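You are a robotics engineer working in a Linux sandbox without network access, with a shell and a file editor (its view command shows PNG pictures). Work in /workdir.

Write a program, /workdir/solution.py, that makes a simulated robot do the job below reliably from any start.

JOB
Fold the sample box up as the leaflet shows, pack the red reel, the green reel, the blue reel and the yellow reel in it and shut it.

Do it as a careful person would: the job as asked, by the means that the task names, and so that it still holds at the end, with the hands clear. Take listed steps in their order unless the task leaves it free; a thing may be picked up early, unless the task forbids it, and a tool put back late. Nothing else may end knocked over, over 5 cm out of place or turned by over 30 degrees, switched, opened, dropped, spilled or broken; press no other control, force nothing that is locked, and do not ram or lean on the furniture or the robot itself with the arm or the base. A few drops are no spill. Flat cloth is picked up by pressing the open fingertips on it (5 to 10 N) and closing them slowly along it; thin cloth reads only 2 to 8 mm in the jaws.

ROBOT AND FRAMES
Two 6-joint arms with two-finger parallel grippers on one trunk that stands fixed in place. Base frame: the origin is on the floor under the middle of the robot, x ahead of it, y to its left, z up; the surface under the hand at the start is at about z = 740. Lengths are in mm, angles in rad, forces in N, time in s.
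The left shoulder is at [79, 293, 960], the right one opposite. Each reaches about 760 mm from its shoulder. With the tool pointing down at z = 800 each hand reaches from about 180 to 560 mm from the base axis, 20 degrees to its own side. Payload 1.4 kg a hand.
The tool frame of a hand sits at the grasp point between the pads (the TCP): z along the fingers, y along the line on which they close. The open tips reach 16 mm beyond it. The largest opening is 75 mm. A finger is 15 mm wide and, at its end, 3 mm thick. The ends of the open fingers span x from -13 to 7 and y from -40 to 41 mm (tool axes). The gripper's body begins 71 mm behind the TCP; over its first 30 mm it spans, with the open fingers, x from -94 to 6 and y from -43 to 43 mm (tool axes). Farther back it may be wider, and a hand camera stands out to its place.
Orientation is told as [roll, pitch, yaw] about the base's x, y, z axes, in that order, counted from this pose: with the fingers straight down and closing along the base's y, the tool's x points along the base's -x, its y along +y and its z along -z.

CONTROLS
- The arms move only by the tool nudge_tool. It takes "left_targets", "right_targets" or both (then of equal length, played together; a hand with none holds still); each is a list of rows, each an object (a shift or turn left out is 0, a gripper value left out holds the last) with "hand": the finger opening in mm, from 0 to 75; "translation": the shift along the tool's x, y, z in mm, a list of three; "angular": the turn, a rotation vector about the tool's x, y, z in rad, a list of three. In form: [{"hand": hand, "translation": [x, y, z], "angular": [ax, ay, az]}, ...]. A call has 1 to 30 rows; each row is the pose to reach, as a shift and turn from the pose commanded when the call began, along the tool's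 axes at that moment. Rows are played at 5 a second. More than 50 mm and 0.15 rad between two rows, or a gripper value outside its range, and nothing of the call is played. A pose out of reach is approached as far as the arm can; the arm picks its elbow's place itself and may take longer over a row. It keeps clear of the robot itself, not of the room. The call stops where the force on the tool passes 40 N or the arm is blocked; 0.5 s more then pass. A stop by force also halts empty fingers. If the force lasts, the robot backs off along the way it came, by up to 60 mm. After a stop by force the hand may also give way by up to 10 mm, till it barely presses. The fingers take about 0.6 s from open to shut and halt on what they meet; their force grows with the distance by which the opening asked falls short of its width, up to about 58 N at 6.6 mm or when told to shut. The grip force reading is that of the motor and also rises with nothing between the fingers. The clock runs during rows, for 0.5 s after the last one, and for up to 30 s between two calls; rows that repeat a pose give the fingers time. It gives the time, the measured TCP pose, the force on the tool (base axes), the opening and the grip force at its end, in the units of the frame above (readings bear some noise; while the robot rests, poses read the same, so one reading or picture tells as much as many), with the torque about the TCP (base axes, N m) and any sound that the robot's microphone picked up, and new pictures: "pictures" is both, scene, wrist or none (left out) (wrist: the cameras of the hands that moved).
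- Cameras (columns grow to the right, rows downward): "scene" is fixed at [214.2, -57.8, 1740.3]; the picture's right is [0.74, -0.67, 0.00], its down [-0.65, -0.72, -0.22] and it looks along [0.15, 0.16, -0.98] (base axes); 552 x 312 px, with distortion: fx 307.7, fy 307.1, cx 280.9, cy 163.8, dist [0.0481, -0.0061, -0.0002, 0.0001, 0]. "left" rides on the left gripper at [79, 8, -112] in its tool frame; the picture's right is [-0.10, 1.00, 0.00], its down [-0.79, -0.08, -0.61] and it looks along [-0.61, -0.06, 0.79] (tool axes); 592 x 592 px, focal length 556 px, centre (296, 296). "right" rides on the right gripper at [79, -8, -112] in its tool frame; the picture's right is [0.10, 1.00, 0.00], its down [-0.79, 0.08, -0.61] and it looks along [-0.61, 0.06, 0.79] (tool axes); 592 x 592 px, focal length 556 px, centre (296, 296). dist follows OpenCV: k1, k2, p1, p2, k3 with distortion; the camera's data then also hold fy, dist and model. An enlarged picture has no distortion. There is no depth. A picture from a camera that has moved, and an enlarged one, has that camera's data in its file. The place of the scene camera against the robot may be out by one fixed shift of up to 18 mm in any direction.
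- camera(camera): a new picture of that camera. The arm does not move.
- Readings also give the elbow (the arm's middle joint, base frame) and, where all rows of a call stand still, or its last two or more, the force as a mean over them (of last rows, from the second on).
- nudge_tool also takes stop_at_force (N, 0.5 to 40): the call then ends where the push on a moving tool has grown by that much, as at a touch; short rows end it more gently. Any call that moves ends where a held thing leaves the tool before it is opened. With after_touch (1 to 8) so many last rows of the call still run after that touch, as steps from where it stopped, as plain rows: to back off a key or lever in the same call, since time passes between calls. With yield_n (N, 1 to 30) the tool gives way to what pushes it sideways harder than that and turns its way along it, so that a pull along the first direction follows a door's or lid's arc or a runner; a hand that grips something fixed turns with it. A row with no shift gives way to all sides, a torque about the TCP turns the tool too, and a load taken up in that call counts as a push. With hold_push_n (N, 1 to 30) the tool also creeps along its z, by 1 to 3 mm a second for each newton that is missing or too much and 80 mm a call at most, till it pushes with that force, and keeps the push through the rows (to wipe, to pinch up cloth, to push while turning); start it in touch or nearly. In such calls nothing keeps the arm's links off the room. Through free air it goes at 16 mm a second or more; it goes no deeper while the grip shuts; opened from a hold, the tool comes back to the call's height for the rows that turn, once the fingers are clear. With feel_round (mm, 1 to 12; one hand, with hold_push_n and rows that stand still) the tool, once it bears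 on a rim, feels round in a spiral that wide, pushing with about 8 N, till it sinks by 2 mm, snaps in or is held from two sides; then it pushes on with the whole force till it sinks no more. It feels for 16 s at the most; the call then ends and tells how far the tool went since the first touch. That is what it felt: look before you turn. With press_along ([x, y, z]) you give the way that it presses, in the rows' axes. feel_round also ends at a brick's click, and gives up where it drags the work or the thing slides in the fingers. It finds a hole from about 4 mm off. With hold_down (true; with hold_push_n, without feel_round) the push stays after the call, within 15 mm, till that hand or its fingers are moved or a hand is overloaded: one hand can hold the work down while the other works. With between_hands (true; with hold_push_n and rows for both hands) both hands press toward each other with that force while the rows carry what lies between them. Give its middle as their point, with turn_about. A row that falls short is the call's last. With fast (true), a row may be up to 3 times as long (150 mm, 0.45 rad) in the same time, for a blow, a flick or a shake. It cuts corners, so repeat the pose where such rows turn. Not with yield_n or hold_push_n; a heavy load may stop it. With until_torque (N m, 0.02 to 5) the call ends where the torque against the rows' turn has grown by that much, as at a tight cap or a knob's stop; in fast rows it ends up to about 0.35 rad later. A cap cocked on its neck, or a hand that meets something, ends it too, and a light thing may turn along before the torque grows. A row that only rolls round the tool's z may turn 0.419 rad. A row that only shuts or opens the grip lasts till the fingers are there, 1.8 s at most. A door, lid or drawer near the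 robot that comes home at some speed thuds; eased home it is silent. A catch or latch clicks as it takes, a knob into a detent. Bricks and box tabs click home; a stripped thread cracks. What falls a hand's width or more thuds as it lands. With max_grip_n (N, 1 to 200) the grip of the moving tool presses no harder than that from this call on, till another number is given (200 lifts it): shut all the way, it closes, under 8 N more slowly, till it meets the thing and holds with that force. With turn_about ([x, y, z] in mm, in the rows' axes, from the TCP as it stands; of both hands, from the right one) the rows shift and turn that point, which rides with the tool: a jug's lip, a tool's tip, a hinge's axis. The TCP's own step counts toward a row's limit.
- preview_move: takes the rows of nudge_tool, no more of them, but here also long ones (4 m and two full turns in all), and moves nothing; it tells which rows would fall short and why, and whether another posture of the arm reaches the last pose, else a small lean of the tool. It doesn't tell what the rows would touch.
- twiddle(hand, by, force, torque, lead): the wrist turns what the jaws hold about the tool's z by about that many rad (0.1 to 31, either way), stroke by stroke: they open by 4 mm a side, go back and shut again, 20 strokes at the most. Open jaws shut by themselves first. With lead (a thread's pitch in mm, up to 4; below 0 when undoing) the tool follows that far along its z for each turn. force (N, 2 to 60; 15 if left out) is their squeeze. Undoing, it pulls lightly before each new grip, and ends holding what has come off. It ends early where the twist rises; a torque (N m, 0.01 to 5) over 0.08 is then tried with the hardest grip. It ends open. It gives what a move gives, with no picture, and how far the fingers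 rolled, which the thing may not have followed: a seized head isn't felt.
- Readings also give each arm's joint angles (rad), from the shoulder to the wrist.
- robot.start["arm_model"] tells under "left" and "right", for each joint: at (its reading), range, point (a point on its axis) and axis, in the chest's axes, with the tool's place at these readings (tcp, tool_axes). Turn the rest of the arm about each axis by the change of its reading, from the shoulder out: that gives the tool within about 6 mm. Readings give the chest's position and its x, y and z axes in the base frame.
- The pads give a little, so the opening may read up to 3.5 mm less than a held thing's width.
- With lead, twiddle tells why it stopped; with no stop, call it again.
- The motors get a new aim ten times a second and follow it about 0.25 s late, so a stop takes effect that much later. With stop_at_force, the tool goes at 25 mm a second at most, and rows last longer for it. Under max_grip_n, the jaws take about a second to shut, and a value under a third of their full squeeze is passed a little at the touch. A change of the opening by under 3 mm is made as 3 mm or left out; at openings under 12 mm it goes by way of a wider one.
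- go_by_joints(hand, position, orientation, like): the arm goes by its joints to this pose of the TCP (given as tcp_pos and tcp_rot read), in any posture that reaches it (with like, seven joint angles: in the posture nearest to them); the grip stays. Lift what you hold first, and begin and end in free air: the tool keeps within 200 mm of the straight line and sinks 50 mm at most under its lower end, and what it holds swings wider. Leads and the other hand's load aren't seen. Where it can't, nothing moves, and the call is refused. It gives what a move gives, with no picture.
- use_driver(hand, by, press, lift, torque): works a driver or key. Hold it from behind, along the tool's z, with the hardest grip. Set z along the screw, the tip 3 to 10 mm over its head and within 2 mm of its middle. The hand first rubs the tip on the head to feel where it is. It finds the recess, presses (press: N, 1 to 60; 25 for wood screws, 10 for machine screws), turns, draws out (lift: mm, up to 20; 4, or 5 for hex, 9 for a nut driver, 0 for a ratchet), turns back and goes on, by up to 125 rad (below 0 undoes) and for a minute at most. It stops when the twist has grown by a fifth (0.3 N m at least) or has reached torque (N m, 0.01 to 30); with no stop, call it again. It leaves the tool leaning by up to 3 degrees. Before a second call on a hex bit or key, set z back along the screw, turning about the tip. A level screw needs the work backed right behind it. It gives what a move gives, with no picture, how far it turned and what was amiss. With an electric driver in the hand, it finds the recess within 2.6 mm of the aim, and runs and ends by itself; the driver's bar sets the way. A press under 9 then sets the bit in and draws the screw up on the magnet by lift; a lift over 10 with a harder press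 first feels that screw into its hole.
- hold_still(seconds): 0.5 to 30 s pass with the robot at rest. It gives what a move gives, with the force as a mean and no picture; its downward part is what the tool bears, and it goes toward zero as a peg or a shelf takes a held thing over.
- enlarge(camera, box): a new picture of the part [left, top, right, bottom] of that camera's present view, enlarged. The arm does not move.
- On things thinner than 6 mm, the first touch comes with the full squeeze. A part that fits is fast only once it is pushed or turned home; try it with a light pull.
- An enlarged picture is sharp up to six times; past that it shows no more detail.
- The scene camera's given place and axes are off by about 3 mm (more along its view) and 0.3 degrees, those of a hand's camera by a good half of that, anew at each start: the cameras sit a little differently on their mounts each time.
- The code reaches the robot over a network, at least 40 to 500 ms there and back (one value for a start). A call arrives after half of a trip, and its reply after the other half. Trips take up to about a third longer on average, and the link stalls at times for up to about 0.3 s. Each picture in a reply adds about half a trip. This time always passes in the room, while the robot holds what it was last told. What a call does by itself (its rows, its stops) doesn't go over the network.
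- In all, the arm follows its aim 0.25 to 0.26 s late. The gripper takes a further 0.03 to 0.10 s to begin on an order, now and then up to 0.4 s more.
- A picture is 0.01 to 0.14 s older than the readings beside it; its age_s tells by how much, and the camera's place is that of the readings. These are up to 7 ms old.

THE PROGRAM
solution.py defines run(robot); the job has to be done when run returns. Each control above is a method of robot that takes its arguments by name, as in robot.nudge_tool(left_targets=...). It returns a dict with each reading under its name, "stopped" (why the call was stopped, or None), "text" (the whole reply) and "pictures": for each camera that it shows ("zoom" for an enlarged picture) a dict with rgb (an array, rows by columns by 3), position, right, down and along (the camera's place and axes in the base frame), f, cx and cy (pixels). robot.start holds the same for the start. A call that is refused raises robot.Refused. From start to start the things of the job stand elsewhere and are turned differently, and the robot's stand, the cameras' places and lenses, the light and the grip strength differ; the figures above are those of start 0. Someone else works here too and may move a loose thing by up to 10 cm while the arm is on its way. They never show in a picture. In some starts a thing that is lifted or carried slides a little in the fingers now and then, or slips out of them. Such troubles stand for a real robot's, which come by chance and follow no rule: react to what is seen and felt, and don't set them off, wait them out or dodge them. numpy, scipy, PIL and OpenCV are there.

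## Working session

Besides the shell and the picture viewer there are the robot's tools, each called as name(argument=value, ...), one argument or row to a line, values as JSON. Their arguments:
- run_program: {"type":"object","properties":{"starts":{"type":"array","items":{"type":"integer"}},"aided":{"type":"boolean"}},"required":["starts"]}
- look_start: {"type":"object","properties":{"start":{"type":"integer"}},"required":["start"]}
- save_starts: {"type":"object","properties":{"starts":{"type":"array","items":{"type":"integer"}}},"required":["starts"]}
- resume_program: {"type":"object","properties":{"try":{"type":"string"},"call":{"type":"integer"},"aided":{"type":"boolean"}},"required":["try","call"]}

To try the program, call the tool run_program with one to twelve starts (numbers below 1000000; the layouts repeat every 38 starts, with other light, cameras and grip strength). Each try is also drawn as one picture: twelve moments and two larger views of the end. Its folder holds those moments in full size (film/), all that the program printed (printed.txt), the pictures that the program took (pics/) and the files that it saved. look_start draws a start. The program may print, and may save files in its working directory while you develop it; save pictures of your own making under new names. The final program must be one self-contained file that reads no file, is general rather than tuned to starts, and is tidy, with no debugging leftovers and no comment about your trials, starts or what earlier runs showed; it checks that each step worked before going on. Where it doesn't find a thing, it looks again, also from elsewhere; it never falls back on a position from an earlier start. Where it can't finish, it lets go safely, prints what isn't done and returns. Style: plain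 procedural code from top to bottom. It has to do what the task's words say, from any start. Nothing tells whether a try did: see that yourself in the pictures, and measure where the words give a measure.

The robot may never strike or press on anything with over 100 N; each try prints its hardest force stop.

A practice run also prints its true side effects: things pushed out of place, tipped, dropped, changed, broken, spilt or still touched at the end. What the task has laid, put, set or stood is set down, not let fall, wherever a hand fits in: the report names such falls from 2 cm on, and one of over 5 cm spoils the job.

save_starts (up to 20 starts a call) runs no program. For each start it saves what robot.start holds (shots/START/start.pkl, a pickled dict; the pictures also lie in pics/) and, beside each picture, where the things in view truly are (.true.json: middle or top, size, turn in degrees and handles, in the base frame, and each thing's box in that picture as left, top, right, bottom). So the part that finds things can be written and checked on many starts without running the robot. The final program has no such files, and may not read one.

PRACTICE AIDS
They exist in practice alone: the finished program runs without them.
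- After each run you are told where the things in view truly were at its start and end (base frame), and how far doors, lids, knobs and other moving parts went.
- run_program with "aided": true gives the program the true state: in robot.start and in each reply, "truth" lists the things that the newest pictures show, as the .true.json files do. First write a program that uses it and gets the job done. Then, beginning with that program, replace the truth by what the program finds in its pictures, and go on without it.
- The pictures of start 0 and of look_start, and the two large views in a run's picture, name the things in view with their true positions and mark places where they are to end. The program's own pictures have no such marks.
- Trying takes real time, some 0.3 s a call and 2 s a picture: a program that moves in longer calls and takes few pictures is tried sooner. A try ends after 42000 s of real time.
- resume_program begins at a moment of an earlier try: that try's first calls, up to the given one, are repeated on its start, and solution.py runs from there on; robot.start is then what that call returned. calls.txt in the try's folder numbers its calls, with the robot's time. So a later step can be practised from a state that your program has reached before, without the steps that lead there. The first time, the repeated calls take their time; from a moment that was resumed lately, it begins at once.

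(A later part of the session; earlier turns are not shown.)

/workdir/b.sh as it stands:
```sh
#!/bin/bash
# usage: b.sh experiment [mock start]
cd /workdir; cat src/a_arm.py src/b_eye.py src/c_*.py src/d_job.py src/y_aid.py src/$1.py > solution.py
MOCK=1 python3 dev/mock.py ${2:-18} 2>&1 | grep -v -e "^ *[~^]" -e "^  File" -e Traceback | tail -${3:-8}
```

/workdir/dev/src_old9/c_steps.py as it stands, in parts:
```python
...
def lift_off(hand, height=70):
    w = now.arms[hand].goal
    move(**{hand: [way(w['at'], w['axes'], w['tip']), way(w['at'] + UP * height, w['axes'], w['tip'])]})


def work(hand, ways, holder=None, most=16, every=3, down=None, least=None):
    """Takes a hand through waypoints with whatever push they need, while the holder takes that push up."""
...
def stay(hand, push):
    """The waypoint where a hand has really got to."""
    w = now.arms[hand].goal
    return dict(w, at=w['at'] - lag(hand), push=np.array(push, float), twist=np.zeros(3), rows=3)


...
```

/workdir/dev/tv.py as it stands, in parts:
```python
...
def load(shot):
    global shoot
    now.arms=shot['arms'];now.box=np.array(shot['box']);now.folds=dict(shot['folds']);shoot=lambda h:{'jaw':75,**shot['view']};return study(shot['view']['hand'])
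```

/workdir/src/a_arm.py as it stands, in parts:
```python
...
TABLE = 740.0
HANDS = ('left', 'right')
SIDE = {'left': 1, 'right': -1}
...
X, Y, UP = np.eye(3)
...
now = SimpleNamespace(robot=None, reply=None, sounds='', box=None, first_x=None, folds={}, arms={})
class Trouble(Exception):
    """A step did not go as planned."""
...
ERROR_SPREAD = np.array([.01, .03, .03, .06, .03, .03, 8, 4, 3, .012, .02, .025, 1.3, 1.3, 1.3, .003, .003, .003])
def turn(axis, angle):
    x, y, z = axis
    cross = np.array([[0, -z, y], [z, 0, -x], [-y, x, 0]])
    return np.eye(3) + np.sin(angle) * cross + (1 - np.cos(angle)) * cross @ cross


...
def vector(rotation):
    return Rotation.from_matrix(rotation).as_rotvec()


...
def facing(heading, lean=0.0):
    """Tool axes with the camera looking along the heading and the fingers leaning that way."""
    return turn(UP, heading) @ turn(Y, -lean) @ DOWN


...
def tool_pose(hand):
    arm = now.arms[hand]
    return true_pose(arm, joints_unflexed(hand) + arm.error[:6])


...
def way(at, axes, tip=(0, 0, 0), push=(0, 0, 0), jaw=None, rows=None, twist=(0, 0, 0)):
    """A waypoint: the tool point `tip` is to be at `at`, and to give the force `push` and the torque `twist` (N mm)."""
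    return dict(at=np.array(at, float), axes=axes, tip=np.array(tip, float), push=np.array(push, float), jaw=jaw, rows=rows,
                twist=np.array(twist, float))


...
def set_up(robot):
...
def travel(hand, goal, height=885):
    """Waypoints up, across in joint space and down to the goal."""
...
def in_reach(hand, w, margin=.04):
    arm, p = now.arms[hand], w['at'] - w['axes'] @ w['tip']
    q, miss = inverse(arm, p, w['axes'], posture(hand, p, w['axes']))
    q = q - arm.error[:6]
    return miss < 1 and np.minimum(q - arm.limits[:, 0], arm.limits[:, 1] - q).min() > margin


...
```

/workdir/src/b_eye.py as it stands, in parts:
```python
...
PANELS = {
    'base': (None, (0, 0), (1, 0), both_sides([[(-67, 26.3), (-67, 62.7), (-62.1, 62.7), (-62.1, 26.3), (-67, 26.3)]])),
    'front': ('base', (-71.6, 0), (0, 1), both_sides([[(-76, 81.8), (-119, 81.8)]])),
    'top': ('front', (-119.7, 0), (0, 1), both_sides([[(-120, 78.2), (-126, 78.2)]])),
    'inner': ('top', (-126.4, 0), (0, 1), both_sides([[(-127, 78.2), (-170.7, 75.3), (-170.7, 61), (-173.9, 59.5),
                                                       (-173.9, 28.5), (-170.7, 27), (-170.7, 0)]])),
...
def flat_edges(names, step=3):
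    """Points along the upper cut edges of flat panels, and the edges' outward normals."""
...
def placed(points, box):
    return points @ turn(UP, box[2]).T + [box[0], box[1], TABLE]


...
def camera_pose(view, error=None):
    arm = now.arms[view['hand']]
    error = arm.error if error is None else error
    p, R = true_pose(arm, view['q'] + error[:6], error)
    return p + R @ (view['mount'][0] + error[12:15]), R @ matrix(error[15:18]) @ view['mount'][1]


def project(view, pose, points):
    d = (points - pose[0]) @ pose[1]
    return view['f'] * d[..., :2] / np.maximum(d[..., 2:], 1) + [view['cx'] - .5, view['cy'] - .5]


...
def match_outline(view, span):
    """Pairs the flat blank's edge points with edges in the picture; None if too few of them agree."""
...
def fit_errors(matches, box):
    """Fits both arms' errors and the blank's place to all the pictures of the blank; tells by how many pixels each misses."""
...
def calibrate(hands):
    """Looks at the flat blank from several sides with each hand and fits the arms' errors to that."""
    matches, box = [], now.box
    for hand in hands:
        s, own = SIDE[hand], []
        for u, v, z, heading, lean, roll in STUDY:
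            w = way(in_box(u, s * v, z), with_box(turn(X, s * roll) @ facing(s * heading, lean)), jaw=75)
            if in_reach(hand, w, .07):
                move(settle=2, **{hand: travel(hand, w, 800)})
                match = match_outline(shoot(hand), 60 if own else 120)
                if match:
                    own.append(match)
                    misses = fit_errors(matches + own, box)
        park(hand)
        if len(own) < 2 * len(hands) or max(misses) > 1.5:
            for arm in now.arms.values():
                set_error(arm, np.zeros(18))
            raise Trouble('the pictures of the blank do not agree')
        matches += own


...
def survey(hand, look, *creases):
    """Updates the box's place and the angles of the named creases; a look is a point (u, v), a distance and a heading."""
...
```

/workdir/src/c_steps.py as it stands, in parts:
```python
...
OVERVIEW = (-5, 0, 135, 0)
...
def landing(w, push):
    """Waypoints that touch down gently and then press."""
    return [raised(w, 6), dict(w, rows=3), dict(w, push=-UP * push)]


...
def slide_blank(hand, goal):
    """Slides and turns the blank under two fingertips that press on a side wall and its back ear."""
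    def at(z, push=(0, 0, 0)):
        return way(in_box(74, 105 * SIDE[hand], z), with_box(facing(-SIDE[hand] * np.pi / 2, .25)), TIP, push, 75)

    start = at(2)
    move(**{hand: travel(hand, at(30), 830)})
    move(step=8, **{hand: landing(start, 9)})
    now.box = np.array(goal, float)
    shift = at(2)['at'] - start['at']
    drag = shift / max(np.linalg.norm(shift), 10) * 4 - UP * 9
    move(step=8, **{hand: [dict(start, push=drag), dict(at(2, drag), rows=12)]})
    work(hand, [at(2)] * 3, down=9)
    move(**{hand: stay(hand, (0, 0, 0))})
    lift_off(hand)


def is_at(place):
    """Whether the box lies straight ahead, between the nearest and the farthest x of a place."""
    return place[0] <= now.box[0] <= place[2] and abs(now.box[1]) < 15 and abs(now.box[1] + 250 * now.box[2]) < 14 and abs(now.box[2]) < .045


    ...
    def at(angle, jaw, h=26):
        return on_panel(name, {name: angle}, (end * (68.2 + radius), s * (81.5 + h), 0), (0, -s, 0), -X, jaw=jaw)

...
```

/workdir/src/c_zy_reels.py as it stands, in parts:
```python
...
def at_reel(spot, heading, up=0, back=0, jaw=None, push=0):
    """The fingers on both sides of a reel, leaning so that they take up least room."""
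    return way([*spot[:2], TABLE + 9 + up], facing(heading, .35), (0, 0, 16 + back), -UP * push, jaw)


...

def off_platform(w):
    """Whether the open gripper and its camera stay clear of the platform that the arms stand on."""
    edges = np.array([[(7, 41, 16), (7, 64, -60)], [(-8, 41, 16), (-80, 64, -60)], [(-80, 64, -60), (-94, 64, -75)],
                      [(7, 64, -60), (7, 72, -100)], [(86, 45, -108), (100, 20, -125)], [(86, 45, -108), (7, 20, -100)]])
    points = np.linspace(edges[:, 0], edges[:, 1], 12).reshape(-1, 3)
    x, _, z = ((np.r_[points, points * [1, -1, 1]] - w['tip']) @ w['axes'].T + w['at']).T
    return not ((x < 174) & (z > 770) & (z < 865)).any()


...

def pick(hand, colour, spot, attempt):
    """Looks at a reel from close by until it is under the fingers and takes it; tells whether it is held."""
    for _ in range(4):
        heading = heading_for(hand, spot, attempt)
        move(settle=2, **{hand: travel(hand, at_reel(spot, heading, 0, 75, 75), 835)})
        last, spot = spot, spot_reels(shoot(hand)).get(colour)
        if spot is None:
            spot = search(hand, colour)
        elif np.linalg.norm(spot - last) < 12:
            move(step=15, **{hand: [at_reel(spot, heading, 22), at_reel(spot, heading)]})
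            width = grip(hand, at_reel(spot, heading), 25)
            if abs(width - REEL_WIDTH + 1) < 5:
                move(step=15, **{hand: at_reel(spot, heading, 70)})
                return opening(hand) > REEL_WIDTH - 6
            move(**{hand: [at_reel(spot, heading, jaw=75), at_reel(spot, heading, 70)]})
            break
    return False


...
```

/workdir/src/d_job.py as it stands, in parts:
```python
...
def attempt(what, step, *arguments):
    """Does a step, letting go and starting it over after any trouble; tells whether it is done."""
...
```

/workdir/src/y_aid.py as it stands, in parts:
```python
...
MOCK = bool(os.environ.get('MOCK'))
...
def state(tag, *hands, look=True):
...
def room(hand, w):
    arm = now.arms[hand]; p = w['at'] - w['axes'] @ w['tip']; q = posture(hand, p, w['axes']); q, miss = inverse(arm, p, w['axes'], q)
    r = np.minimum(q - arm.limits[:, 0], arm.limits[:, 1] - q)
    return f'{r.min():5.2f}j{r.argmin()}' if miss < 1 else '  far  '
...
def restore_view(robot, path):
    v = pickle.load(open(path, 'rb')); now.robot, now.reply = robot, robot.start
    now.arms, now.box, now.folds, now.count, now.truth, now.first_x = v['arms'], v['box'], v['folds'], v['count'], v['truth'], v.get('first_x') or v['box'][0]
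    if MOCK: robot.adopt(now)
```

```bash
cd /workdir && cat src/c_zz_lid.py src/d_job.py src/y_aid.py src/e0.py
```

```text
# ---------------------------------------------------------------- the lid

LID_LOOK = (125, 0, 120, 0)


def break_back():
    """Takes the lid by a wing and stands it up once, while the other hand holds the box down."""
    def wing(back, jaw=0, h=26):
        R, shift = panel_pose('left wing', {**now.folds, 'back': back})
        return way(in_box(*(R @ [175, 76.9 + h, 0] + shift)), with_box(facing(0, np.interp(back, [0, 85], [.2, 1.1]))), (-2, 0, 4), jaw=jaw)

    start = now.folds['back']
    park('left')
    hold_down('right', -10, -24, 20, 24, .7)
    move(left=travel('left', wing(start, 40, 66), 815))
    move(step=12, left=wing(start, 40))
    grip('left', wing(start), 8)
    work('left', [wing(angle) for angle in np.arange(start + 4, 89, 4)], 'right', 5)
    ease_off('left', [wing(angle) for angle in np.arange(84, 38, -4)], 'right')
    move(left=[wing(38, 30), wing(38, 30, 85)])
    lift_off('right')
    park('right')
    now.folds['back'] = 36


def raise_lid():
    for _ in range(3):
        get_ready('left', (345, 358, 364), OVERVIEW)
        survey('left', LID_LOOK, 'back')
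        if now.folds['back'] > 22:
            return park('left')
        survey('left', OVERVIEW)
        break_back()
    raise Trouble('the lid does not stay up')


def behind_lid(back, lid, clear=0, up=0, push=0):
    """The left hand's far pad behind the lid's far end."""
    R, shift = panel_pose('lid', {'back': back, 'lid': lid})
    angle = back + lid
    end = R @ [250.7, np.interp(angle, [130, 155], [30, 40]), -CARD / 2] + shift
    down = R @ [-20, 0, 0] if angle > 90 else np.array([0, 0, -np.interp(angle, [45, 80], [14, 20])])
    axes = with_box(facing(np.interp(angle, [30, 60], [-1.45, -np.pi / 2]), np.interp(angle, [30, 80], [.95, .65])))
    return way(in_box(*(end + down + [clear, 0, up])), axes, (4, 31, 16), -UP * push, 62)


def astride_front(jaw, back=0, push=0):
    """The right hand's fingers astride the front wall, leaning so that the far one makes a slide for the tuck."""
    return way(in_box(-66.5, -45, 42), with_box(turn(Y, -.52) @ facing(np.pi / 2, .68)), (6, 0, 16 + back), -UP * push, jaw)


def push_lid(angles):
    """Takes the back wall and the lid through pairs of angles."""
    for back, lid in angles:
        move(left=dict(behind_lid(back, lid), push=needed_push('left', 4)))
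        if np.linalg.norm(lag('left')) > 24:
            raise Trouble('the lid has caught on something')


def swing_lid():
    """The left hand brings the lid over, while the right one holds the box and guides the tuck in."""
    back, lid = now.folds['back'], now.folds.get('lid', 0)
    move(step=12, options=dict(max_grip_n=4), right=travel('right', raised(astride_front(30), 35), 850) + [astride_front(30)])
    move(right=[dict(astride_front(17), rows=4), dict(astride_front(17, push=4.5), rows=3)])
    move(step=15, left=travel('left', behind_lid(back, lid, 14, 40), 905) + [behind_lid(back, lid, 14), behind_lid(back, lid)])
    push_lid((angle, lid) for angle in np.arange(back + 3, 90, 3))
    push_lid((90, angle) for angle in np.r_[np.arange(lid, 77, 3), 78])
    move(step=5, right=[astride_front(17), astride_front(17, 25)])
    move(right=astride_front(17, 60))
    park('right')
    push_lid((90, angle) for angle in np.arange(80, 91, 2))
    move(left=dict(behind_lid(90, 90, push=12), rows=5))
    move(left=dict(behind_lid(90, 90, -3), rows=6))
    move(step=3, left=behind_lid(90, 90, -6, 20))
    lift_off('left', 50)


def shut_lid():
    get_ready('left', (364, 371, 379), OVERVIEW)
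    place = now.box
    survey('left', LID_LOOK, 'back')
    now.box = place
    park('left')
    swing_lid()
    park('left')


# ---------------------------------------------------------------- the job

JOB = [('lay the blank ready', lay_out),
       ('fold the left side up', raise_side, 'left'),
       ('fold the right side up', raise_side, 'right'),
       ('fold the left ears in', fold_ears, 'left'),
       ('fold the right ears in', fold_ears, 'right'),
       ('roll the front wall over', close_front),
       ('fold the tuck up', raise_tuck),
       ('fold the left wing up', raise_wing, 'left'),
       ('fold the right wing up', raise_wing, 'right'),
       ('crease the back wall', raise_lid),
       *[(f'pack the {colour} reel', pack, colour) for colour in REELS],
       ('shut the lid', shut_lid)]


def attempt(what, step, *arguments):
    """Does a step, letting go and starting it over after any trouble; tells whether it is done."""
    for _ in range(3):
        try:
            step(*arguments)
            return True
        except Trouble as trouble:
            print(f'Trying to {what}: {trouble}.')
        try:
            let_go()
        except Trouble as trouble:
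            print(f'Letting go: {trouble}.')
    return False


def run(robot):
    set_up(robot)
    for done, task in enumerate(JOB):
        if not attempt(*task):
            print('Not done:', ', '.join(what for what, *_ in JOB[done:]) + '.')
            return
    print('The box is folded, packed and shut.')

# ================================================================ development aids
import pickle, os, time
np.set_printoptions(precision=2, suppress=True, linewidth=190)
NAMES = {'inner wall': 'inner', 'wall top': 'top', 'front wall': 'front', 'back wall': 'back', 'left lid wing': 'left wing', 'right lid wing': 'right wing', 'lid flap': 'tuck'}
_call = call
now.count = 0; now.truth = []; now.shots = []
MOCK = bool(os.environ.get('MOCK'))
def call(control, **a):
    r = _call(control, **a); now.count += 1
    if r.get('truth'): now.truth = r['truth']
    odd = [l for l in r['text'].split('\n') if not l.startswith(('left_', 'right_', 'chest', 't:', 'left joints', 'right joints')) and l.strip()]
    if odd and control == 'nudge_tool': print('   TEXT', now.count, odd)
    return r
def note(*a):
    if not MOCK: print('  .', *a)
def true_box():
    if MOCK and now.box is not None: return now.box
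    for t in now.truth:
        if t['name'] == 'sample box': return np.array([t['centre'][0], t['centre'][1], np.radians((t['yaw'] + 180) % 180 - 90)])
    return now.box
def true_folds():
    out = {}
    for t in now.truth:
        if 'now' in t and t['name'].startswith('sample box '):
            n = t['name'][11:]; out['tuck' if 'tuck' in n else NAMES.get(n, n)] = t['now']
    return out
def scene(): call('camera', camera='scene')
def zoom(u=0, v=0, size=200):
    c = call('camera', camera='scene')['pictures']['scene']; d = (in_box(u, v, 20) - c['position']) @ np.column_stack([c['right'], c['down'], c['along']])
    x, y = c['f'] * d[:2] / d[2] + [c['cx'], c['cy']]; k = size * c['f'] / d[2]
    return call('enlarge', camera='scene', box=[int(max(0, x - k * 1.3)), int(max(0, y - k * .75)), int(x + k * 1.3), int(y + k * .75)])['pictures']['zoom']
def state(tag, *hands, look=True):
    if MOCK: return
    if look: scene()
    s = f'{tag} #{now.count}'
    for h in hands:
        w = now.arms[h].goal; p, R = tool_pose(h)
        s += f" {h[0]} e{(turn(UP, now.box[2]).T @ (p + R @ w['tip'] - w['at'])).round().astype(int).tolist()} F{np.round(now.reply[h + '_force']).astype(int).tolist()} o{opening(h)} g{now.reply[h + '_grasp_force']:.0f}".replace(', ', ',')
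    b = [t for t in now.truth if t['name'] == 'sample box']
    if b: s += f" | {b[0]['centre'][0]:.0f},{b[0]['centre'][1]:.0f},{b[0]['centre'][2]:.0f} y{b[0]['yaw'] + 90:.0f} t{b[0]['tilt']}"
    seen = vars(now).setdefault('shown', {}); new = {n: a for n, a in true_folds().items() if abs(a - seen.get(n, 0)) > 1.5}; seen.update(new)
    s += ' ' + ' '.join((''.join(w[0] for w in n.split()) if ' ' in n else n) + f'={a:.0f}' for n, a in sorted(new.items()))
    print(s, now.sounds); now.sounds = ''
def save(name):
    if MOCK: return
    pickle.dump({k: v for k, v in vars(now).items() if k not in ('robot', 'shots')}, open(f'ck{now.count}.pkl', 'wb'))
def restore(robot, path):
    vars(now).update(pickle.load(open(path if '/' in path else f'/workdir/ck/{path}.pkl', 'rb'))); now.robot = robot
    if MOCK: robot.adopt(now)
    elif abs(robot.start['t'] - now.reply['t']) > .8: print('RESUME MISMATCH', robot.start['t'], now.reply['t'])
short = lambda n: ''.join(w[0] for w in n.split()) if ' ' in n else n
def wrap(name, after=None, before=None):
    f = globals()[name]
    def g(*a, **k):
        if before: before(*a, **k)
        r = f(*a, **k)
        if after: after(r, *a, **k)
        return r
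    globals()[name] = g
def boxerr():
    e = (now.box - true_box()) * [1, 1, 57.3]; return f"{now.box[0]:.0f},{now.box[1]:.0f},{now.box[2] * 57.3:.0f} err {e[0]:.1f},{e[1]:.1f},{e[2]:.1f}"
def after_survey(r, hand, look, *creases):
    t = true_folds(); print(f'  see #{now.count}', hand[0], boxerr(), ' '.join(f"{short(n)}={now.folds[n]:.0f}({t.get(n, np.nan):.0f})" for n in creases), now.sounds)
def before_step(what, *a):
    now.step = [j[0] for j in JOB].index(what); print(f'== {now.step} {what} #{now.count}'); save('')
def resume(robot, path, first=None, last=99):
    restore(robot, path)
    for task in JOB[now.step if first is None else first:last + 1]:
        if not attempt(*task): return print('FAILED')
wrap('attempt', before=before_step)
if not MOCK:
    wrap('survey', after_survey)
    wrap('locate', lambda r: print('  locate', boxerr()))
    wrap('place_box', lambda r, *a: r or print('  no fit', now.count))
    wrap('crease_angle', lambda r, v, n, u: r is not None or print('  no angle', n, now.count))
    wrap('match_outline', lambda r, *a: r or print('  no match', now.count))
    wrap('fit_errors', lambda r, *a: setattr(now, 'misses', r))
    wrap('calibrate', lambda r, h: print('  cal', len(now.misses), round(max(now.misses), 2), boxerr()))
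else:
    import sys
    def match_outline(*a): return True
    def fit_errors(*a): return [0]
    def locate(): now.box = true_box()
    study = lambda hand: shoot(hand); crease_angle = lambda v, n, u: now.folds.get(n, 0)
    def place_box(*a):
        if os.environ.get('OFF'):
            e = np.array(eval(os.environ['OFF'])); p = vars(now).get('place')
            if p and is_at(p): now.box = np.array([p[1 + int(e[0])], e[1] * 15.9, e[2] * .041])
        return True
    wrap('get_ready', before=lambda h, p, *a: setattr(now, 'place', p))
    wrap('break_crease', lambda r, f: now.folds.update({f.name: 22}))
    wrap('sweep', lambda r, f, upto: now.folds.update({f.name: .59 * upto - 6}))
    wrap('lock_front', lambda r: setattr(now, 'sounds', 'click'))
    now.put = {}
    wrap('put', lambda r, hand, u, v: now.put.update({c: (u, v) for c in REELS if REELS[c][2] == (u, v)}))

_aims = aims
now.room = 9
def aims(hand, rows):
    out = _aims(hand, rows); w = min(out, key=lambda r: r.room)
    if MOCK and w.room < .04: print('   room', hand, now.count, round(w.room, 3), w.goal['at'].round(), w.aim)
    return out

def room(hand, w):
    arm = now.arms[hand]; p = w['at'] - w['axes'] @ w['tip']; q = posture(hand, p, w['axes']); q, miss = inverse(arm, p, w['axes'], q)
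    r = np.minimum(q - arm.limits[:, 0], arm.limits[:, 1] - q)
    return f'{r.min():5.2f}j{r.argmin()}' if miss < 1 else '  far  '
if MOCK:
    lag = lambda hand: np.zeros(3)
    needed_push = lambda hand, most: np.zeros(3)
    if os.environ.get('NOPUSH'): STIFFNESS = STIFFNESS * 1000

def tab(tag, *hands):
    if MOCK: return
    f = {}
    for c in ('scene', 'right', 'left'):
        call('camera', camera=c); f.update(true_folds())
        if c == 'scene': state(tag, *hands, look=False)
        if {'front', 'top', 'inner'} <= set(f): break
    if {'front', 'top', 'inner'} <= set(f):
        R, s = panel_pose('inner', f); print('      f/t/i', f['front'], f['top'], f['inner'], 'tab', (R @ [-173.9, 0, 0] + s)[[0, 2]].round(1))
    else: print(f)

RECT = {'base': (-71.6, 71.5, -81.5, 81.5), 'front': (-119.7, -71.6, -81.8, 81.8), 'top': (-126.4, -119.7, -78.2, 78.2), 'inner': (-171, -126.4, -77, 77),
        'back': (71.5, 119.6, -80.8, 80.8), 'lid': (119.6, 250.7, -76.9, 76.9), 'tuck': (250.7, 290.2, -65, 65), 'left side': (-68.2, 68.2, 81.5, 128.1),
        'left front ear': (-127, -68.2, 84, 126.4), 'left back ear': (68.2, 122.6, 84, 126.4), 'left wing': (150, 235, 76.9, 115.8)}
RECT.update({n.replace('left', 'right'): (a, b, -d, -c) for n, (a, b, c, d) in RECT.items() if 'left' in n})
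def hull_points(o):
    t = np.linspace(0, 1, 39)[:, None]; out = []
    for s in 1, -1:
        a = np.array([[7, o / 2, 16], [7, o / 2 + 3, 16], [-8, o / 2 + 3, 16], [-8, o / 2, 16]]); b = np.array([[7, o / 2, -60], [7, o / 2 + 27, -60], [-80, o / 2 + 27, -60], [-80, o / 2, -60]])
        for i in range(4):
            for k in np.linspace(0, 1, 7)[:-1]:
                out.append(((a[i] * (1 - k) + a[(i + 1) % 4] * k) * (1 - t) + (b[i] * (1 - k) + b[(i + 1) % 4] * k) * t) * [1, s, 1])
    g = lambda x, y, z: np.stack(np.meshgrid(x, y, z), -1).reshape(-1, 3)
    w = max(o / 2 + 27, 43)
    out += [g(np.linspace(-94, 7, 18), np.linspace(-w, w, 18), [-62, -75]), g([-60, -30, 7], np.linspace(-65, 65, 20), [-80, -100]), g(np.linspace(60, 100, 8), np.linspace(-30, 30, 10), [-105, -125])]
    return np.concatenate(out)
def clearance(p, R, o, folds, limit=12):
    P = (hull_points(o) @ R.T + p - in_box(0, 0, 0)) @ turn(UP, now.box[2]); H = hull_points(o); out = {}
    for n, (a, b, c, d) in RECT.items():
        Q, s = panel_pose(n, folds); L = (P - s) @ Q
        e = np.abs(L - [(a + b) / 2, (c + d) / 2, 0]) - [(b - a) / 2, (d - c) / 2, 1.4]
        dist = np.linalg.norm(e.clip(0), axis=1) + e.max(1).clip(max=0)
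        if dist.min() < limit: out[n] = f'{dist.min():.0f}@{H[dist.argmin()].round().astype(int).tolist()}'.replace(' ', '')
    if P[:, 2].min() < limit: out['table'] = f'{P[:, 2].min():.0f}'
    return out
def clear_way(w, folds, o=None, limit=12): return clearance(w['at'] - w['axes'] @ w['tip'], w['axes'], w['jaw'] if o is None else o, {**now.folds, **folds}, limit)

_shoot = shoot
def shoot(hand):
    v = _shoot(hand)
    if not MOCK:
        now.shots.append(dict(view=v, arms=pickle.loads(pickle.dumps(now.arms)), box=now.box, folds=dict(now.folds), truth=now.truth, first_x=now.first_x, count=now.count, caller=[f.name for f in __import__('traceback').extract_stack()[-8:]]))
        pickle.dump(now.shots.pop(), open(f'view{now.count}.pkl', 'wb'))
    return v
if MOCK:
    def spot_reels(view):
        r = [np.array(t['centre'][:2]) for f in ('scene', 'left', 'right') for t in __import__('json').load(open(f"/workdir/shots/{__import__('sys').argv[1]}/pics/000_{f}.true.json"))['things'] if t['name'] == 'reel']
        r = sorted({tuple(p) for p in r}, key=lambda p: -p[1])
        return {c: in_box(*now.put[c], 0)[:2] if c in now.put else np.array(p) for c, p in zip(REELS, r)}
    _grip = grip
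    def grip(hand, w, force):
        o = _grip(hand, w, force)
        if w['tip'][2] == 16 and abs(w['at'][2] - 749) < .1: o = now.reply[hand + '_opening'] = now.arms[hand].goal['jaw'] = 53
        return o
def restore_view(robot, path):
    v = pickle.load(open(path, 'rb')); now.robot, now.reply = robot, robot.start
    now.arms, now.box, now.folds, now.count, now.truth, now.first_x = v['arms'], v['box'], v['folds'], v['count'], v['truth'], v.get('first_x') or v['box'][0]
    if MOCK: robot.adopt(now)
if not MOCK:
    for n, hs in (('break_crease', ()), ('sweep', ()), ('break_ear', ()), ('break_front', ()), ('roll_front', ('right',)), ('lock_front', ()), ('push_lid', ('left', 'right')), ('swing_lid', ())):
        wrap(n, lambda r, *a, n=n, hs=hs: state('    ' + n, *hs))
```

```bash
cd /workdir && python3 - <<'E'
import re
s=open('src/c_zy_reels.py').read()
a=s.index('def off_platform'); b=s.index('def pick(')
new='''def platform_gap(w):
    """How far the open gripper and its camera stay from the platform that the arms stand on."""
    edges = np.array([[(7, 41, 16), (7, 64, -60)], [(-8, 41, 16), (-80, 64, -60)], [(-80, 64, -60), (-94, 64, -75)],
                      [(7, 64, -60), (7, 72, -100)], [(86, 45, -108), (100, 20, -125)], [(86, 45, -108), (7, 20, -100)]])
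    points = np.linspace(edges[:, 0], edges[:, 1], 12).reshape(-1, 3)
    x, _, z = ((np.r_[points, points * [1, -1, 1]] - w['tip']) @ w['axes'].T + w['at']).T
    return np.maximum(x - 164, z - 856).min()


def heading_for(hand, spot, attempt):
    """A heading at which the hand can take a reel; another one at each attempt."""
    reach, gaps = spot - now.arms[hand].points[0][:2], {}
    for roll in 0, .7, -.7, 1.2, -1.2, 1.5, -1.5, 1.8, -1.8:
        heading = np.arctan2(reach[1], reach[0]) - SIDE[hand] * roll
        ways = [at_reel(spot, heading, *offset) for offset in ((0, 0), (22, 0), (0, 75), (90, 0))]
        if all(in_reach(hand, w) for w in ways):
            gaps[heading] = min(12, *map(platform_gap, ways))
    if not gaps:
        raise Trouble(f'a reel at {spot.round()} is out of reach')
    best = [heading for heading, gap in gaps.items() if gap > max(gaps.values()) - 3]
    return best[attempt % len(best)]


'''
open('src/c_zy_reels.py','w').write(s[:a]+new+s[b:])
E
cat > src/e8.py <<'E'
def run(robot):
    set_up(robot)
    print(now.arms['right'].limits.round(2))
    for y in (-120,-180,-240,-300,-368,-420,-470):
        out=[]
        for x in (200,220,235,250,270,300,400,570):
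            spot=np.array([x,y],float)
            try:
                h=heading_for('right',spot,0); out.append(f"{x}:{h*57.3:.0f}/{min(platform_gap(at_reel(spot,h,*o)) for o in ((0,0),(22,0),(0,75),(90,0))):.0f}")
            except Trouble as t: out.append(f'{x}:-')
        print(y,*out)
E
./b.sh e8 3 20; cat src/e0.py
```

```text
[[-2.58  3.02]
 [-1.54  2.06]
 [ 0.03  3.05]
 [-1.54  1.54]
 [ 0.03  3.11]
 [-2.06  2.06]]
-120 200:12/-20 220:88/-14 235:86/-3 250:84/9 270:81/27 300:37/10 400:28/78 570:19/241
-180 200:1/-20 220:77/-19 235:103/-3 250:101/12 270:70/21 300:67/46 400:19/71 570:13/238
-240 200:-17/-21 220:89/-14 235:88/-2 250:86/11 270:85/30 300:54/27 400:10/67 570:7/237
-300 200:40/-32 220:86/-15 235:86/-3 250:86/11 270:69/19 300:40/13 400:0/68 570:0/238
-368 200:14/-20 220:-92/-12 235:-90/-0 250:-88/13 270:-87/31 300:-56/30 400:-11/67 570:-8/237
-420 200:-0/-20 220:-77/-19 235:-103/-3 250:-101/12 270:-70/21 300:-67/46 400:-19/71 570:-13/238
-470 200:-10/-20 220:-87/-14 235:-84/-4 250:-82/8 270:-79/27 300:-75/53 400:-27/77 570:-18/240
mock ok 2 calls
if not MOCK:
    for n, hs in (('break_crease', ()), ('sweep', ()), ('break_ear', ()), ('break_front', ()), ('roll_front', ('right',)), ('lock_front', ()), ('push_lid', ('left', 'right')), ('swing_lid', ())):
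        wrap(n, lambda r, *a, n=n, hs=hs: state('    ' + n, *hs))
```

```bash
cd /workdir && python3 - <<'E'
s=open('src/c_zy_reels.py').read()
s=s.replace('''    """The fingers on both sides of a reel, leaning so that they take up least room."""
    return way([*spot[:2], TABLE + 9 + up], facing(heading, .35), (0, 0, 16 + back), -UP * push, jaw)
''','''    """The fingers on both sides of a reel, leaning so that they take up least room, and away from the robot when near it."""
    axes = turn(Y, np.clip((255 - spot[0]) / 120, 0, .15)) @ facing(heading, .35)
    return way([*spot[:2], TABLE + 9 + up], axes, (0, 0, 16 + back), -UP * push, jaw)
''')
open('src/c_zy_reels.py','w').write(s)
E
./b.sh e8 3 8; ./b.sh e0 16 3;  ./b.sh e0 3 3
```

```text
-120 200:12/-4 220:88/0 235:86/13 250:84/14 270:81/27 300:37/10 400:28/78 570:19/241
-180 200:1/-3 220:-3/-3 235:103/13 250:101/17 270:70/21 300:67/46 400:19/71 570:13/238
-240 200:-17/-8 220:89/1 235:88/14 250:86/16 270:85/30 300:54/27 400:10/67 570:7/237
-300 200:0/-3 220:0/-3 235:86/13 250:86/15 270:69/19 300:40/13 400:0/68 570:0/238
-368 200:14/-7 220:-92/3 235:-90/16 250:-88/17 270:-87/31 300:-56/30 400:-11/67 570:-8/237
-420 200:-0/-3 220:3/-3 235:-103/13 250:-101/17 270:-70/21 300:-67/46 400:-19/71 570:-13/238
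-470 200:-10/-4 220:-7/-3 235:-84/12 250:-82/13 270:-79/27 300:-75/53 400:-27/77 570:-18/240
mock ok 2 calls
   room left 531 0.03 [454.  -3. 885.] [0.62 1.19 0.36 1.51 1.64 0.61]
The box is folded, packed and shut.
mock ok 595 calls
   room left 527 0.031 [455.  -4. 885.] [0.62 1.2  0.34 1.51 1.64 0.61]
The box is folded, packed and shut.
mock ok 591 calls
```

run_program(
  starts=[3],
  aided=true,
)

```text
start 3: the program ran to its end; ended at 506 s after 205 calls; force stops 0; side effects: none; picture: runs/100_start3/film.png
truly, at the start (base frame, mm): sample box middle [421.0, 24.0, 741.0], turned -106.0 degrees; reel middle [497.0, 382.0, 754.0], turned -3.0 degrees; sample box inside top [423.0, 24.0, 743.0], turned -106.0 degrees; reel middle [502.0, 472.0, 754.0], turned -3.0 degrees; reel middle [479.0, -225.0, 754.0], turned -111.0 degrees; reel middle [563.0, -257.0, 754.0], turned -111.0 degrees; sample box right front ear middle [298.0, -50.0, 741.0], turned to -0.0 degrees (shut 90.0, open 0.0); sample box right side middle [392.0, -77.0, 741.0], turned to -0.0 degrees (shut 90.0, open 0.0); sample box left front ear middle [357.0, 153.0, 741.0], turned to -0.0 degrees (shut 90.0, open 0.0); sample box front wall middle [329.0, 51.0, 741.0], turned to -0.0 degrees (shut 90.0, open 0.0); sample box right back ear middle [483.0, -104.0, 741.0], turned to 0.0 degrees (shut 90.0, open 0.0); sample box wall top middle [303.0, 59.0, 741.0], turned to -0.0 degrees (shut 90.0, open 0.0); sample box inner wall middle [277.0, 66.0, 741.0], turned to 0.0 degrees (shut 90.0, open 0.0); sample box left side middle [451.0, 126.0, 741.0], turned to -0.0 degrees (shut 90.0, open 0.0); sample box back wall middle [513.0, -3.0, 741.0], turned to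 -0.0 degrees (shut 90.0, open 0.0); second sample tray middle [521.0, -241.0, 746.0], turned -111.0 degrees
truly, at the end (base frame, mm): sample box middle [363.0, 0.0, 742.0], turned -93.0 degrees; reel middle [497.0, 382.0, 754.0], turned -3.0 degrees; sample box inside top [365.0, 0.0, 743.0], turned -93.0 degrees; reel middle [502.0, 472.0, 754.0], turned -3.0 degrees; reel middle [478.0, -227.0, 754.0], turned -110.0 degrees; reel middle [562.0, -258.0, 754.0], turned -110.0 degrees; sample box left front ear middle [271.0, 110.0, 742.0], turned to -0.0 degrees (shut 90.0, open 0.0); sample box right front ear middle [260.0, -101.0, 742.0], turned to 0.0 degrees (shut 90.0, open 0.0); sample box right side middle [358.0, -106.0, 742.0], turned to -0.0 degrees (shut 90.0, open 0.0); sample box left side middle [368.0, 105.0, 742.0], turned to 0.0 degrees (shut 90.0, open 0.0); second sample tray middle [520.0, -242.0, 746.0], turned -110.0 degrees; sample box right back ear middle [453.0, -111.0, 742.0], turned to 0.0 degrees (shut 90.0, open 0.0); first sample tray middle [500.0, 427.0, 746.0], turned -3.0 degrees; sample box left back ear middle [464.0, 100.0, 742.0], turned to 0.0 degrees (shut 90.0, open 0.0); sample box wall top middle [240.0, 6.0, 742.0], turned to -0.0 degrees (shut 90.0, open 0.0); sample box inner wall middle [213.0, 7.0, 741.0], turned to -0.0 degrees (shut 90.0, open 0.0)
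truly, parts that move: sample box right front ear turns from 90 (shut) to 0 (open) degrees: -0 at the start, -0 to -0 on the way, 0 at the end; sample box right side turns from 90 (shut) to 0 (open) degrees: -0 at the start, -0 to -0 on the way, -0 at the end; sample box left front ear turns from 90 (shut) to 0 (open) degrees: -0 at the start, -0 to -0 on the way, -0 at the end; sample box front wall turns from 90 (shut) to 0 (open) degrees: -0 at the start, -0 to -0 on the way, -0 at the end; sample box right back ear turns from 90 (shut) to 0 (open) degrees: 0 at the start, 0 to 0 on the way, 0 at the end; sample box wall top turns from 90 (shut) to 0 (open) degrees: -0 at the start, -0 to -0 on the way, -0 at the end; sample box inner wall turns from 90 (shut) to 0 (open) degrees: 0 at the start, 0 to 0 on the way, -0 at the end; sample box left side turns from 90 (shut) to 0 (open) degrees: -0 at the start, -0 to -0 on the way, 0 at the end
== 0 lay the blank ready #2
  locate 418,35,-17 err -3.5,11.0,-0.5
Trying to lay the blank ready: the pictures of the blank do not agree.
  locate 418,35,-17 err -3.5,11.0,-0.5
  cal 7 1.43 414,29,-17 err -6.8,4.9,-0.6
  see #50 r 414,28,-17 err -6.8,4.0,-0.6  
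  no fit 60
  see #62 r 372,13,-9 err -6.7,5.3,-0.0  
  see #72 r 358,5,-4 err -6.1,5.5,-0.7  
  see #82 r 357,5,-4 err -6.6,5.3,-0.7  
  see #92 r 357,5,-4 err -6.6,5.2,-0.7  
  see #102 r 357,5,-3 err -6.6,5.1,-0.5  
Trying to lay the blank ready: the box does not stay in its place.
  locate 360,10,-3 err -4.0,10.0,0.0
  cal 7 0.68 356,4,-3 err -7.7,3.6,-0.3
  see #139 r 358,4,-3 err -6.4,3.7,-0.5  
  see #149 r 357,4,-3 err -6.0,3.9,-0.4  
  see #159 r 357,4,-3 err -5.8,3.9,-0.3  
  see #169 r 357,4,-3 err -6.4,3.6,-0.2  
  see #179 r 357,4,-3 err -5.8,3.8,-0.2  
  see #189 r 357,4,-3 err -6.5,3.8,-0.1  
Trying to lay the blank ready: the box does not stay in its place.
Not done: lay the blank ready, fold the left side up, fold the right side up, fold the left ears in, fold the right ears in, roll the front wall over, fold the tuck up, fold the left wing up, fold the right wing up, crease the back wall, pack the red reel, pack the green reel, pack the blue reel, pack the yellow reel, shut the lid.
```

```bash
cd /workdir && ls runs/100_start3/*.pkl | tr '\n' ' ' | sed 's#runs/100_start3/##g'; cat > dev/recal.py <<'E'
import sys, pickle, glob, re
sys.path.insert(0,'/workdir')
src=open('/workdir/src/a_arm.py').read()+open('/workdir/src/b_eye.py').read()
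exec(src)
np.set_printoptions(precision=2, suppress=True, linewidth=190)
run=sys.argv[1]; lo,hi=int(sys.argv[2]),int(sys.argv[3])
fs=sorted((int(re.findall(r'view(\d+)',f)[0]),f) for f in glob.glob(f'/workdir/runs/{run}/view*.pkl'))
vs=[pickle.load(open(f,'rb')) for n,f in fs if lo<=n<=hi]
now.arms=vs[0]['arms']; now.box=box=vs[0]['box']; ms=[]
for i,v in enumerate(vs):
    m=match_outline(v['view'],60 if any(k.view['hand']==v['view']['hand'] for k in ms) else 120)
    if m: ms.append(m); mi=fit_errors(ms,box); print(v['count'],v['view']['hand'],len(m.points),np.array(mi),now.box*[1,1,57.3])
    else: print(v['count'],'none')
for h in HANDS: print(h,(now.arms[h].error/ERROR_SPREAD))
tiles=[]
for m in ms:
    im=np.array(m.view['rgb']).copy()
    for p in project(m.view,camera_pose(m.view),placed(flat_edges(PANELS)[0],now.box)): 
        if abs(p).max()<2000: cv2.circle(im,tuple(int(round(x)) for x in p),1,(0,0,255),-1)
    for p in m.pixels: cv2.circle(im,tuple(int(round(x)) for x in p),1,(0,255,0),-1)
    tiles.append(cv2.resize(im,(400,400),interpolation=cv2.INTER_AREA))
while len(tiles)%4: tiles.append(tiles[0]*0)
cv2.imwrite('/tmp/recal.png',np.vstack([np.hstack(tiles[i:i+4]) for i in range(0,len(tiles),4)])[...,::-1])
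E
python3 dev/recal.py 100_start3 0 24; python3 dev/recal.py 100_start3 25 48
```

```text
ck2.pkl view102.pkl view11.pkl view123.pkl view125.pkl view127.pkl view129.pkl view13.pkl view131.pkl view133.pkl view136.pkl view139.pkl view149.pkl view15.pkl view159.pkl view169.pkl view17.pkl view179.pkl view189.pkl view20.pkl view34.pkl view36.pkl view38.pkl view40.pkl view42.pkl view44.pkl view47.pkl view50.pkl view60.pkl view62.pkl view7.pkl view72.pkl view82.pkl view9.pkl view92.pkl 7 right 88 [0.37] [416.7   31.73 -16.34]
9 right 215 [0.39 0.27] [413.87  26.76 -15.34]
11 right 157 [0.4  0.33 0.47] [414.22  27.82 -16.4 ]
13 right 138 [0.4  0.28 0.44 0.41] [411.7   25.16 -16.03]
15 right 131 [0.36 0.29 0.51 0.42 0.55] [412.24  25.49 -16.08]
17 right 185 [1.44 0.4  0.43 0.34 0.62 0.8 ] [414.51  29.6  -16.75]
20 right 210 [1.72 0.57 0.45 0.4  0.73 0.82 0.38] [414.06  28.18 -16.43]
left [0. 0. 0. 0. 0. 0. 0. 0. 0. 0. 0. 0. 0. 0. 0. 0. 0. 0.]
right [ 0.05  0.61 -0.36  0.81 -0.01  0.48  0.12  0.12 -1.84 -0.06 -0.36  0.13 -2.06 -0.24 -2.22  0.52 -1.85  0.13]
34 right 82 [0.34] [417.06  31.47 -16.33]
36 right 207 [0.21 0.27] [413.7   26.52 -15.21]
38 right 161 [0.35 0.28 0.49] [414.48  27.54 -16.46]
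40 right 143 [0.31 0.31 0.54 0.27] [412.28  25.44 -16.16]
42 right 130 [0.32 0.32 0.57 0.28 0.55] [412.78  25.81 -16.19]
44 right 211 [1.3  0.39 0.43 0.29 0.61 0.61] [414.69  29.96 -16.87]
47 right 219 [1.43 0.67 0.33 0.3  0.55 0.66 0.34] [414.25  28.94 -16.64]
left [0. 0. 0. 0. 0. 0. 0. 0. 0. 0. 0. 0. 0. 0. 0. 0. 0. 0.]
right [ 0.06  0.86 -0.79  0.97 -0.1   0.63  0.12  0.11 -2.19 -0.3  -0.55  0.15 -2.14  0.27 -2.64  0.7  -2.1   0.05]
```

View /tmp/recal.png

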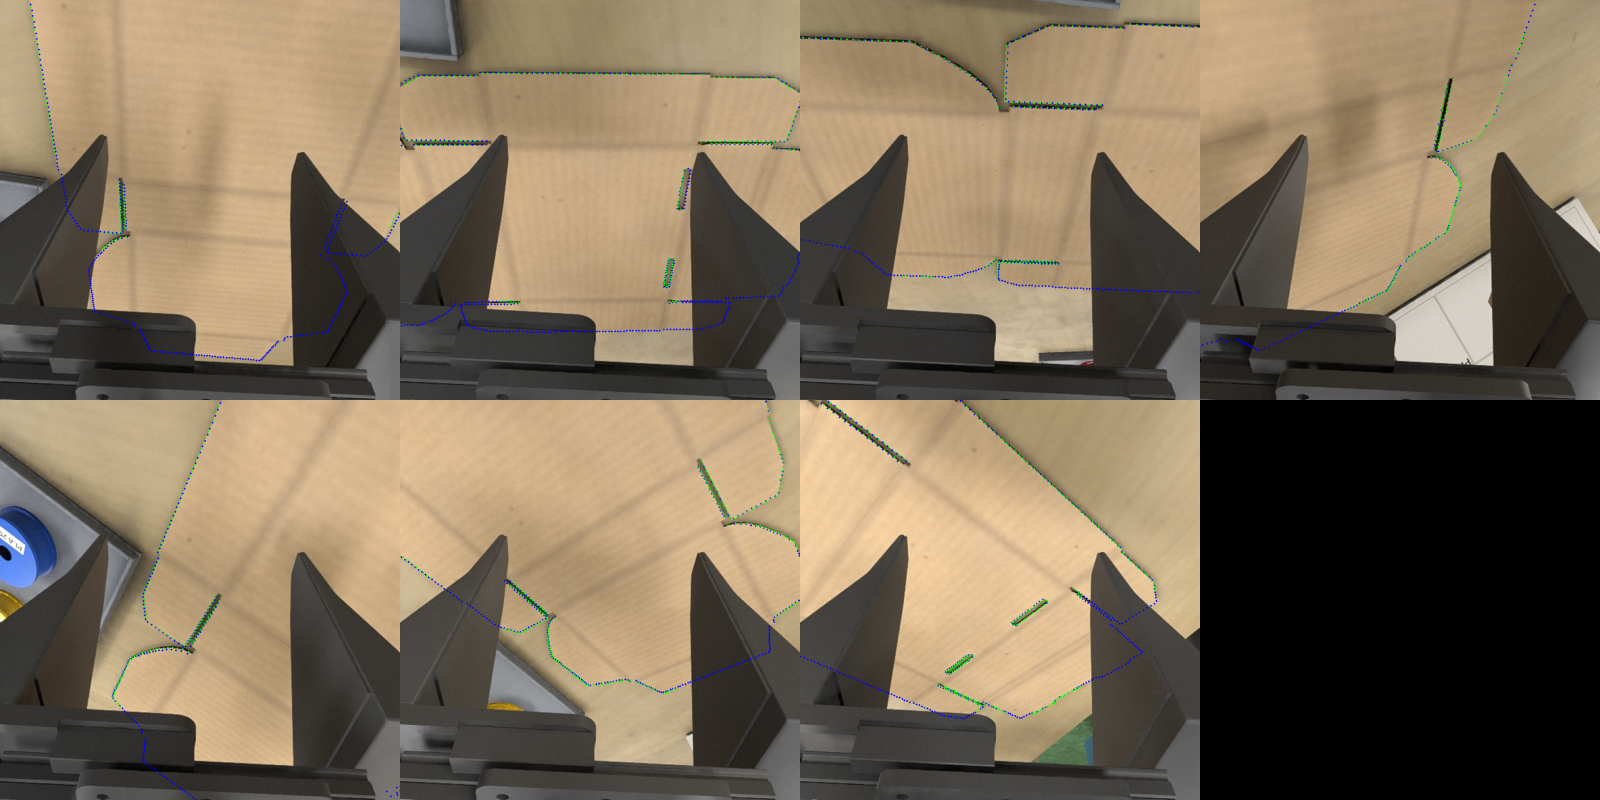

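```bash
cd /workdir && sed -i 's/or max(misses) > 1.5:/or max(misses) > 3.5:/' src/b_eye.py && python3 - <<'E'
s=open('src/c_steps.py').read()
a=s.index('    start = at(2)\n'); b=s.index('def is_at')
new='''    start, swing = at(2), goal[2] - now.box[2]
    move(**{hand: travel(hand, at(30), 830)})
    move(step=8, **{hand: landing(start, 16)})
    now.box = np.array(goal, float) + [0, 0, np.clip(swing, -.02, .02)]
    shift = at(2)['at'] - start['at']
    drag = shift / max(np.linalg.norm(shift), 10) * 6 - UP * 16
    move(step=8, **{hand: [dict(start, push=drag), dict(at(2, drag), rows=12)]})
    work(hand, [at(2)] * 3, most=22, down=16)
    move(**{hand: stay(hand, (0, 0, 0))})
    lift_off(hand)
    now.box = np.array(goal, float)


'''
open('src/c_steps.py','w').write(s[:a]+new+s[b:])
E
cat > src/e1.py <<'E'
_move = move
def move(**k):
    _move(**k)
    if now.trace and not MOCK:
        h = 'right'; w = now.arms[h].goal; p, R = tool_pose(h)
        state(f"   rot {np.degrees(vector(R @ w['axes'].T)).round(1)} T{now.reply[h + '_ft_torque']}", h)
def run(robot):
    now.trace = False
    restore_view(robot, '/workdir/runs/100_start3/view50.pkl')
    for goal in (350, 0, 0), (350, 0, .06), (350, 0, -.3):
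        now.trace = True
        slide_blank('right', goal)
        now.trace = False
        survey('right', OVERVIEW)
E
./b.sh e1 3 3
```

```text
mock ok 30 calls
```

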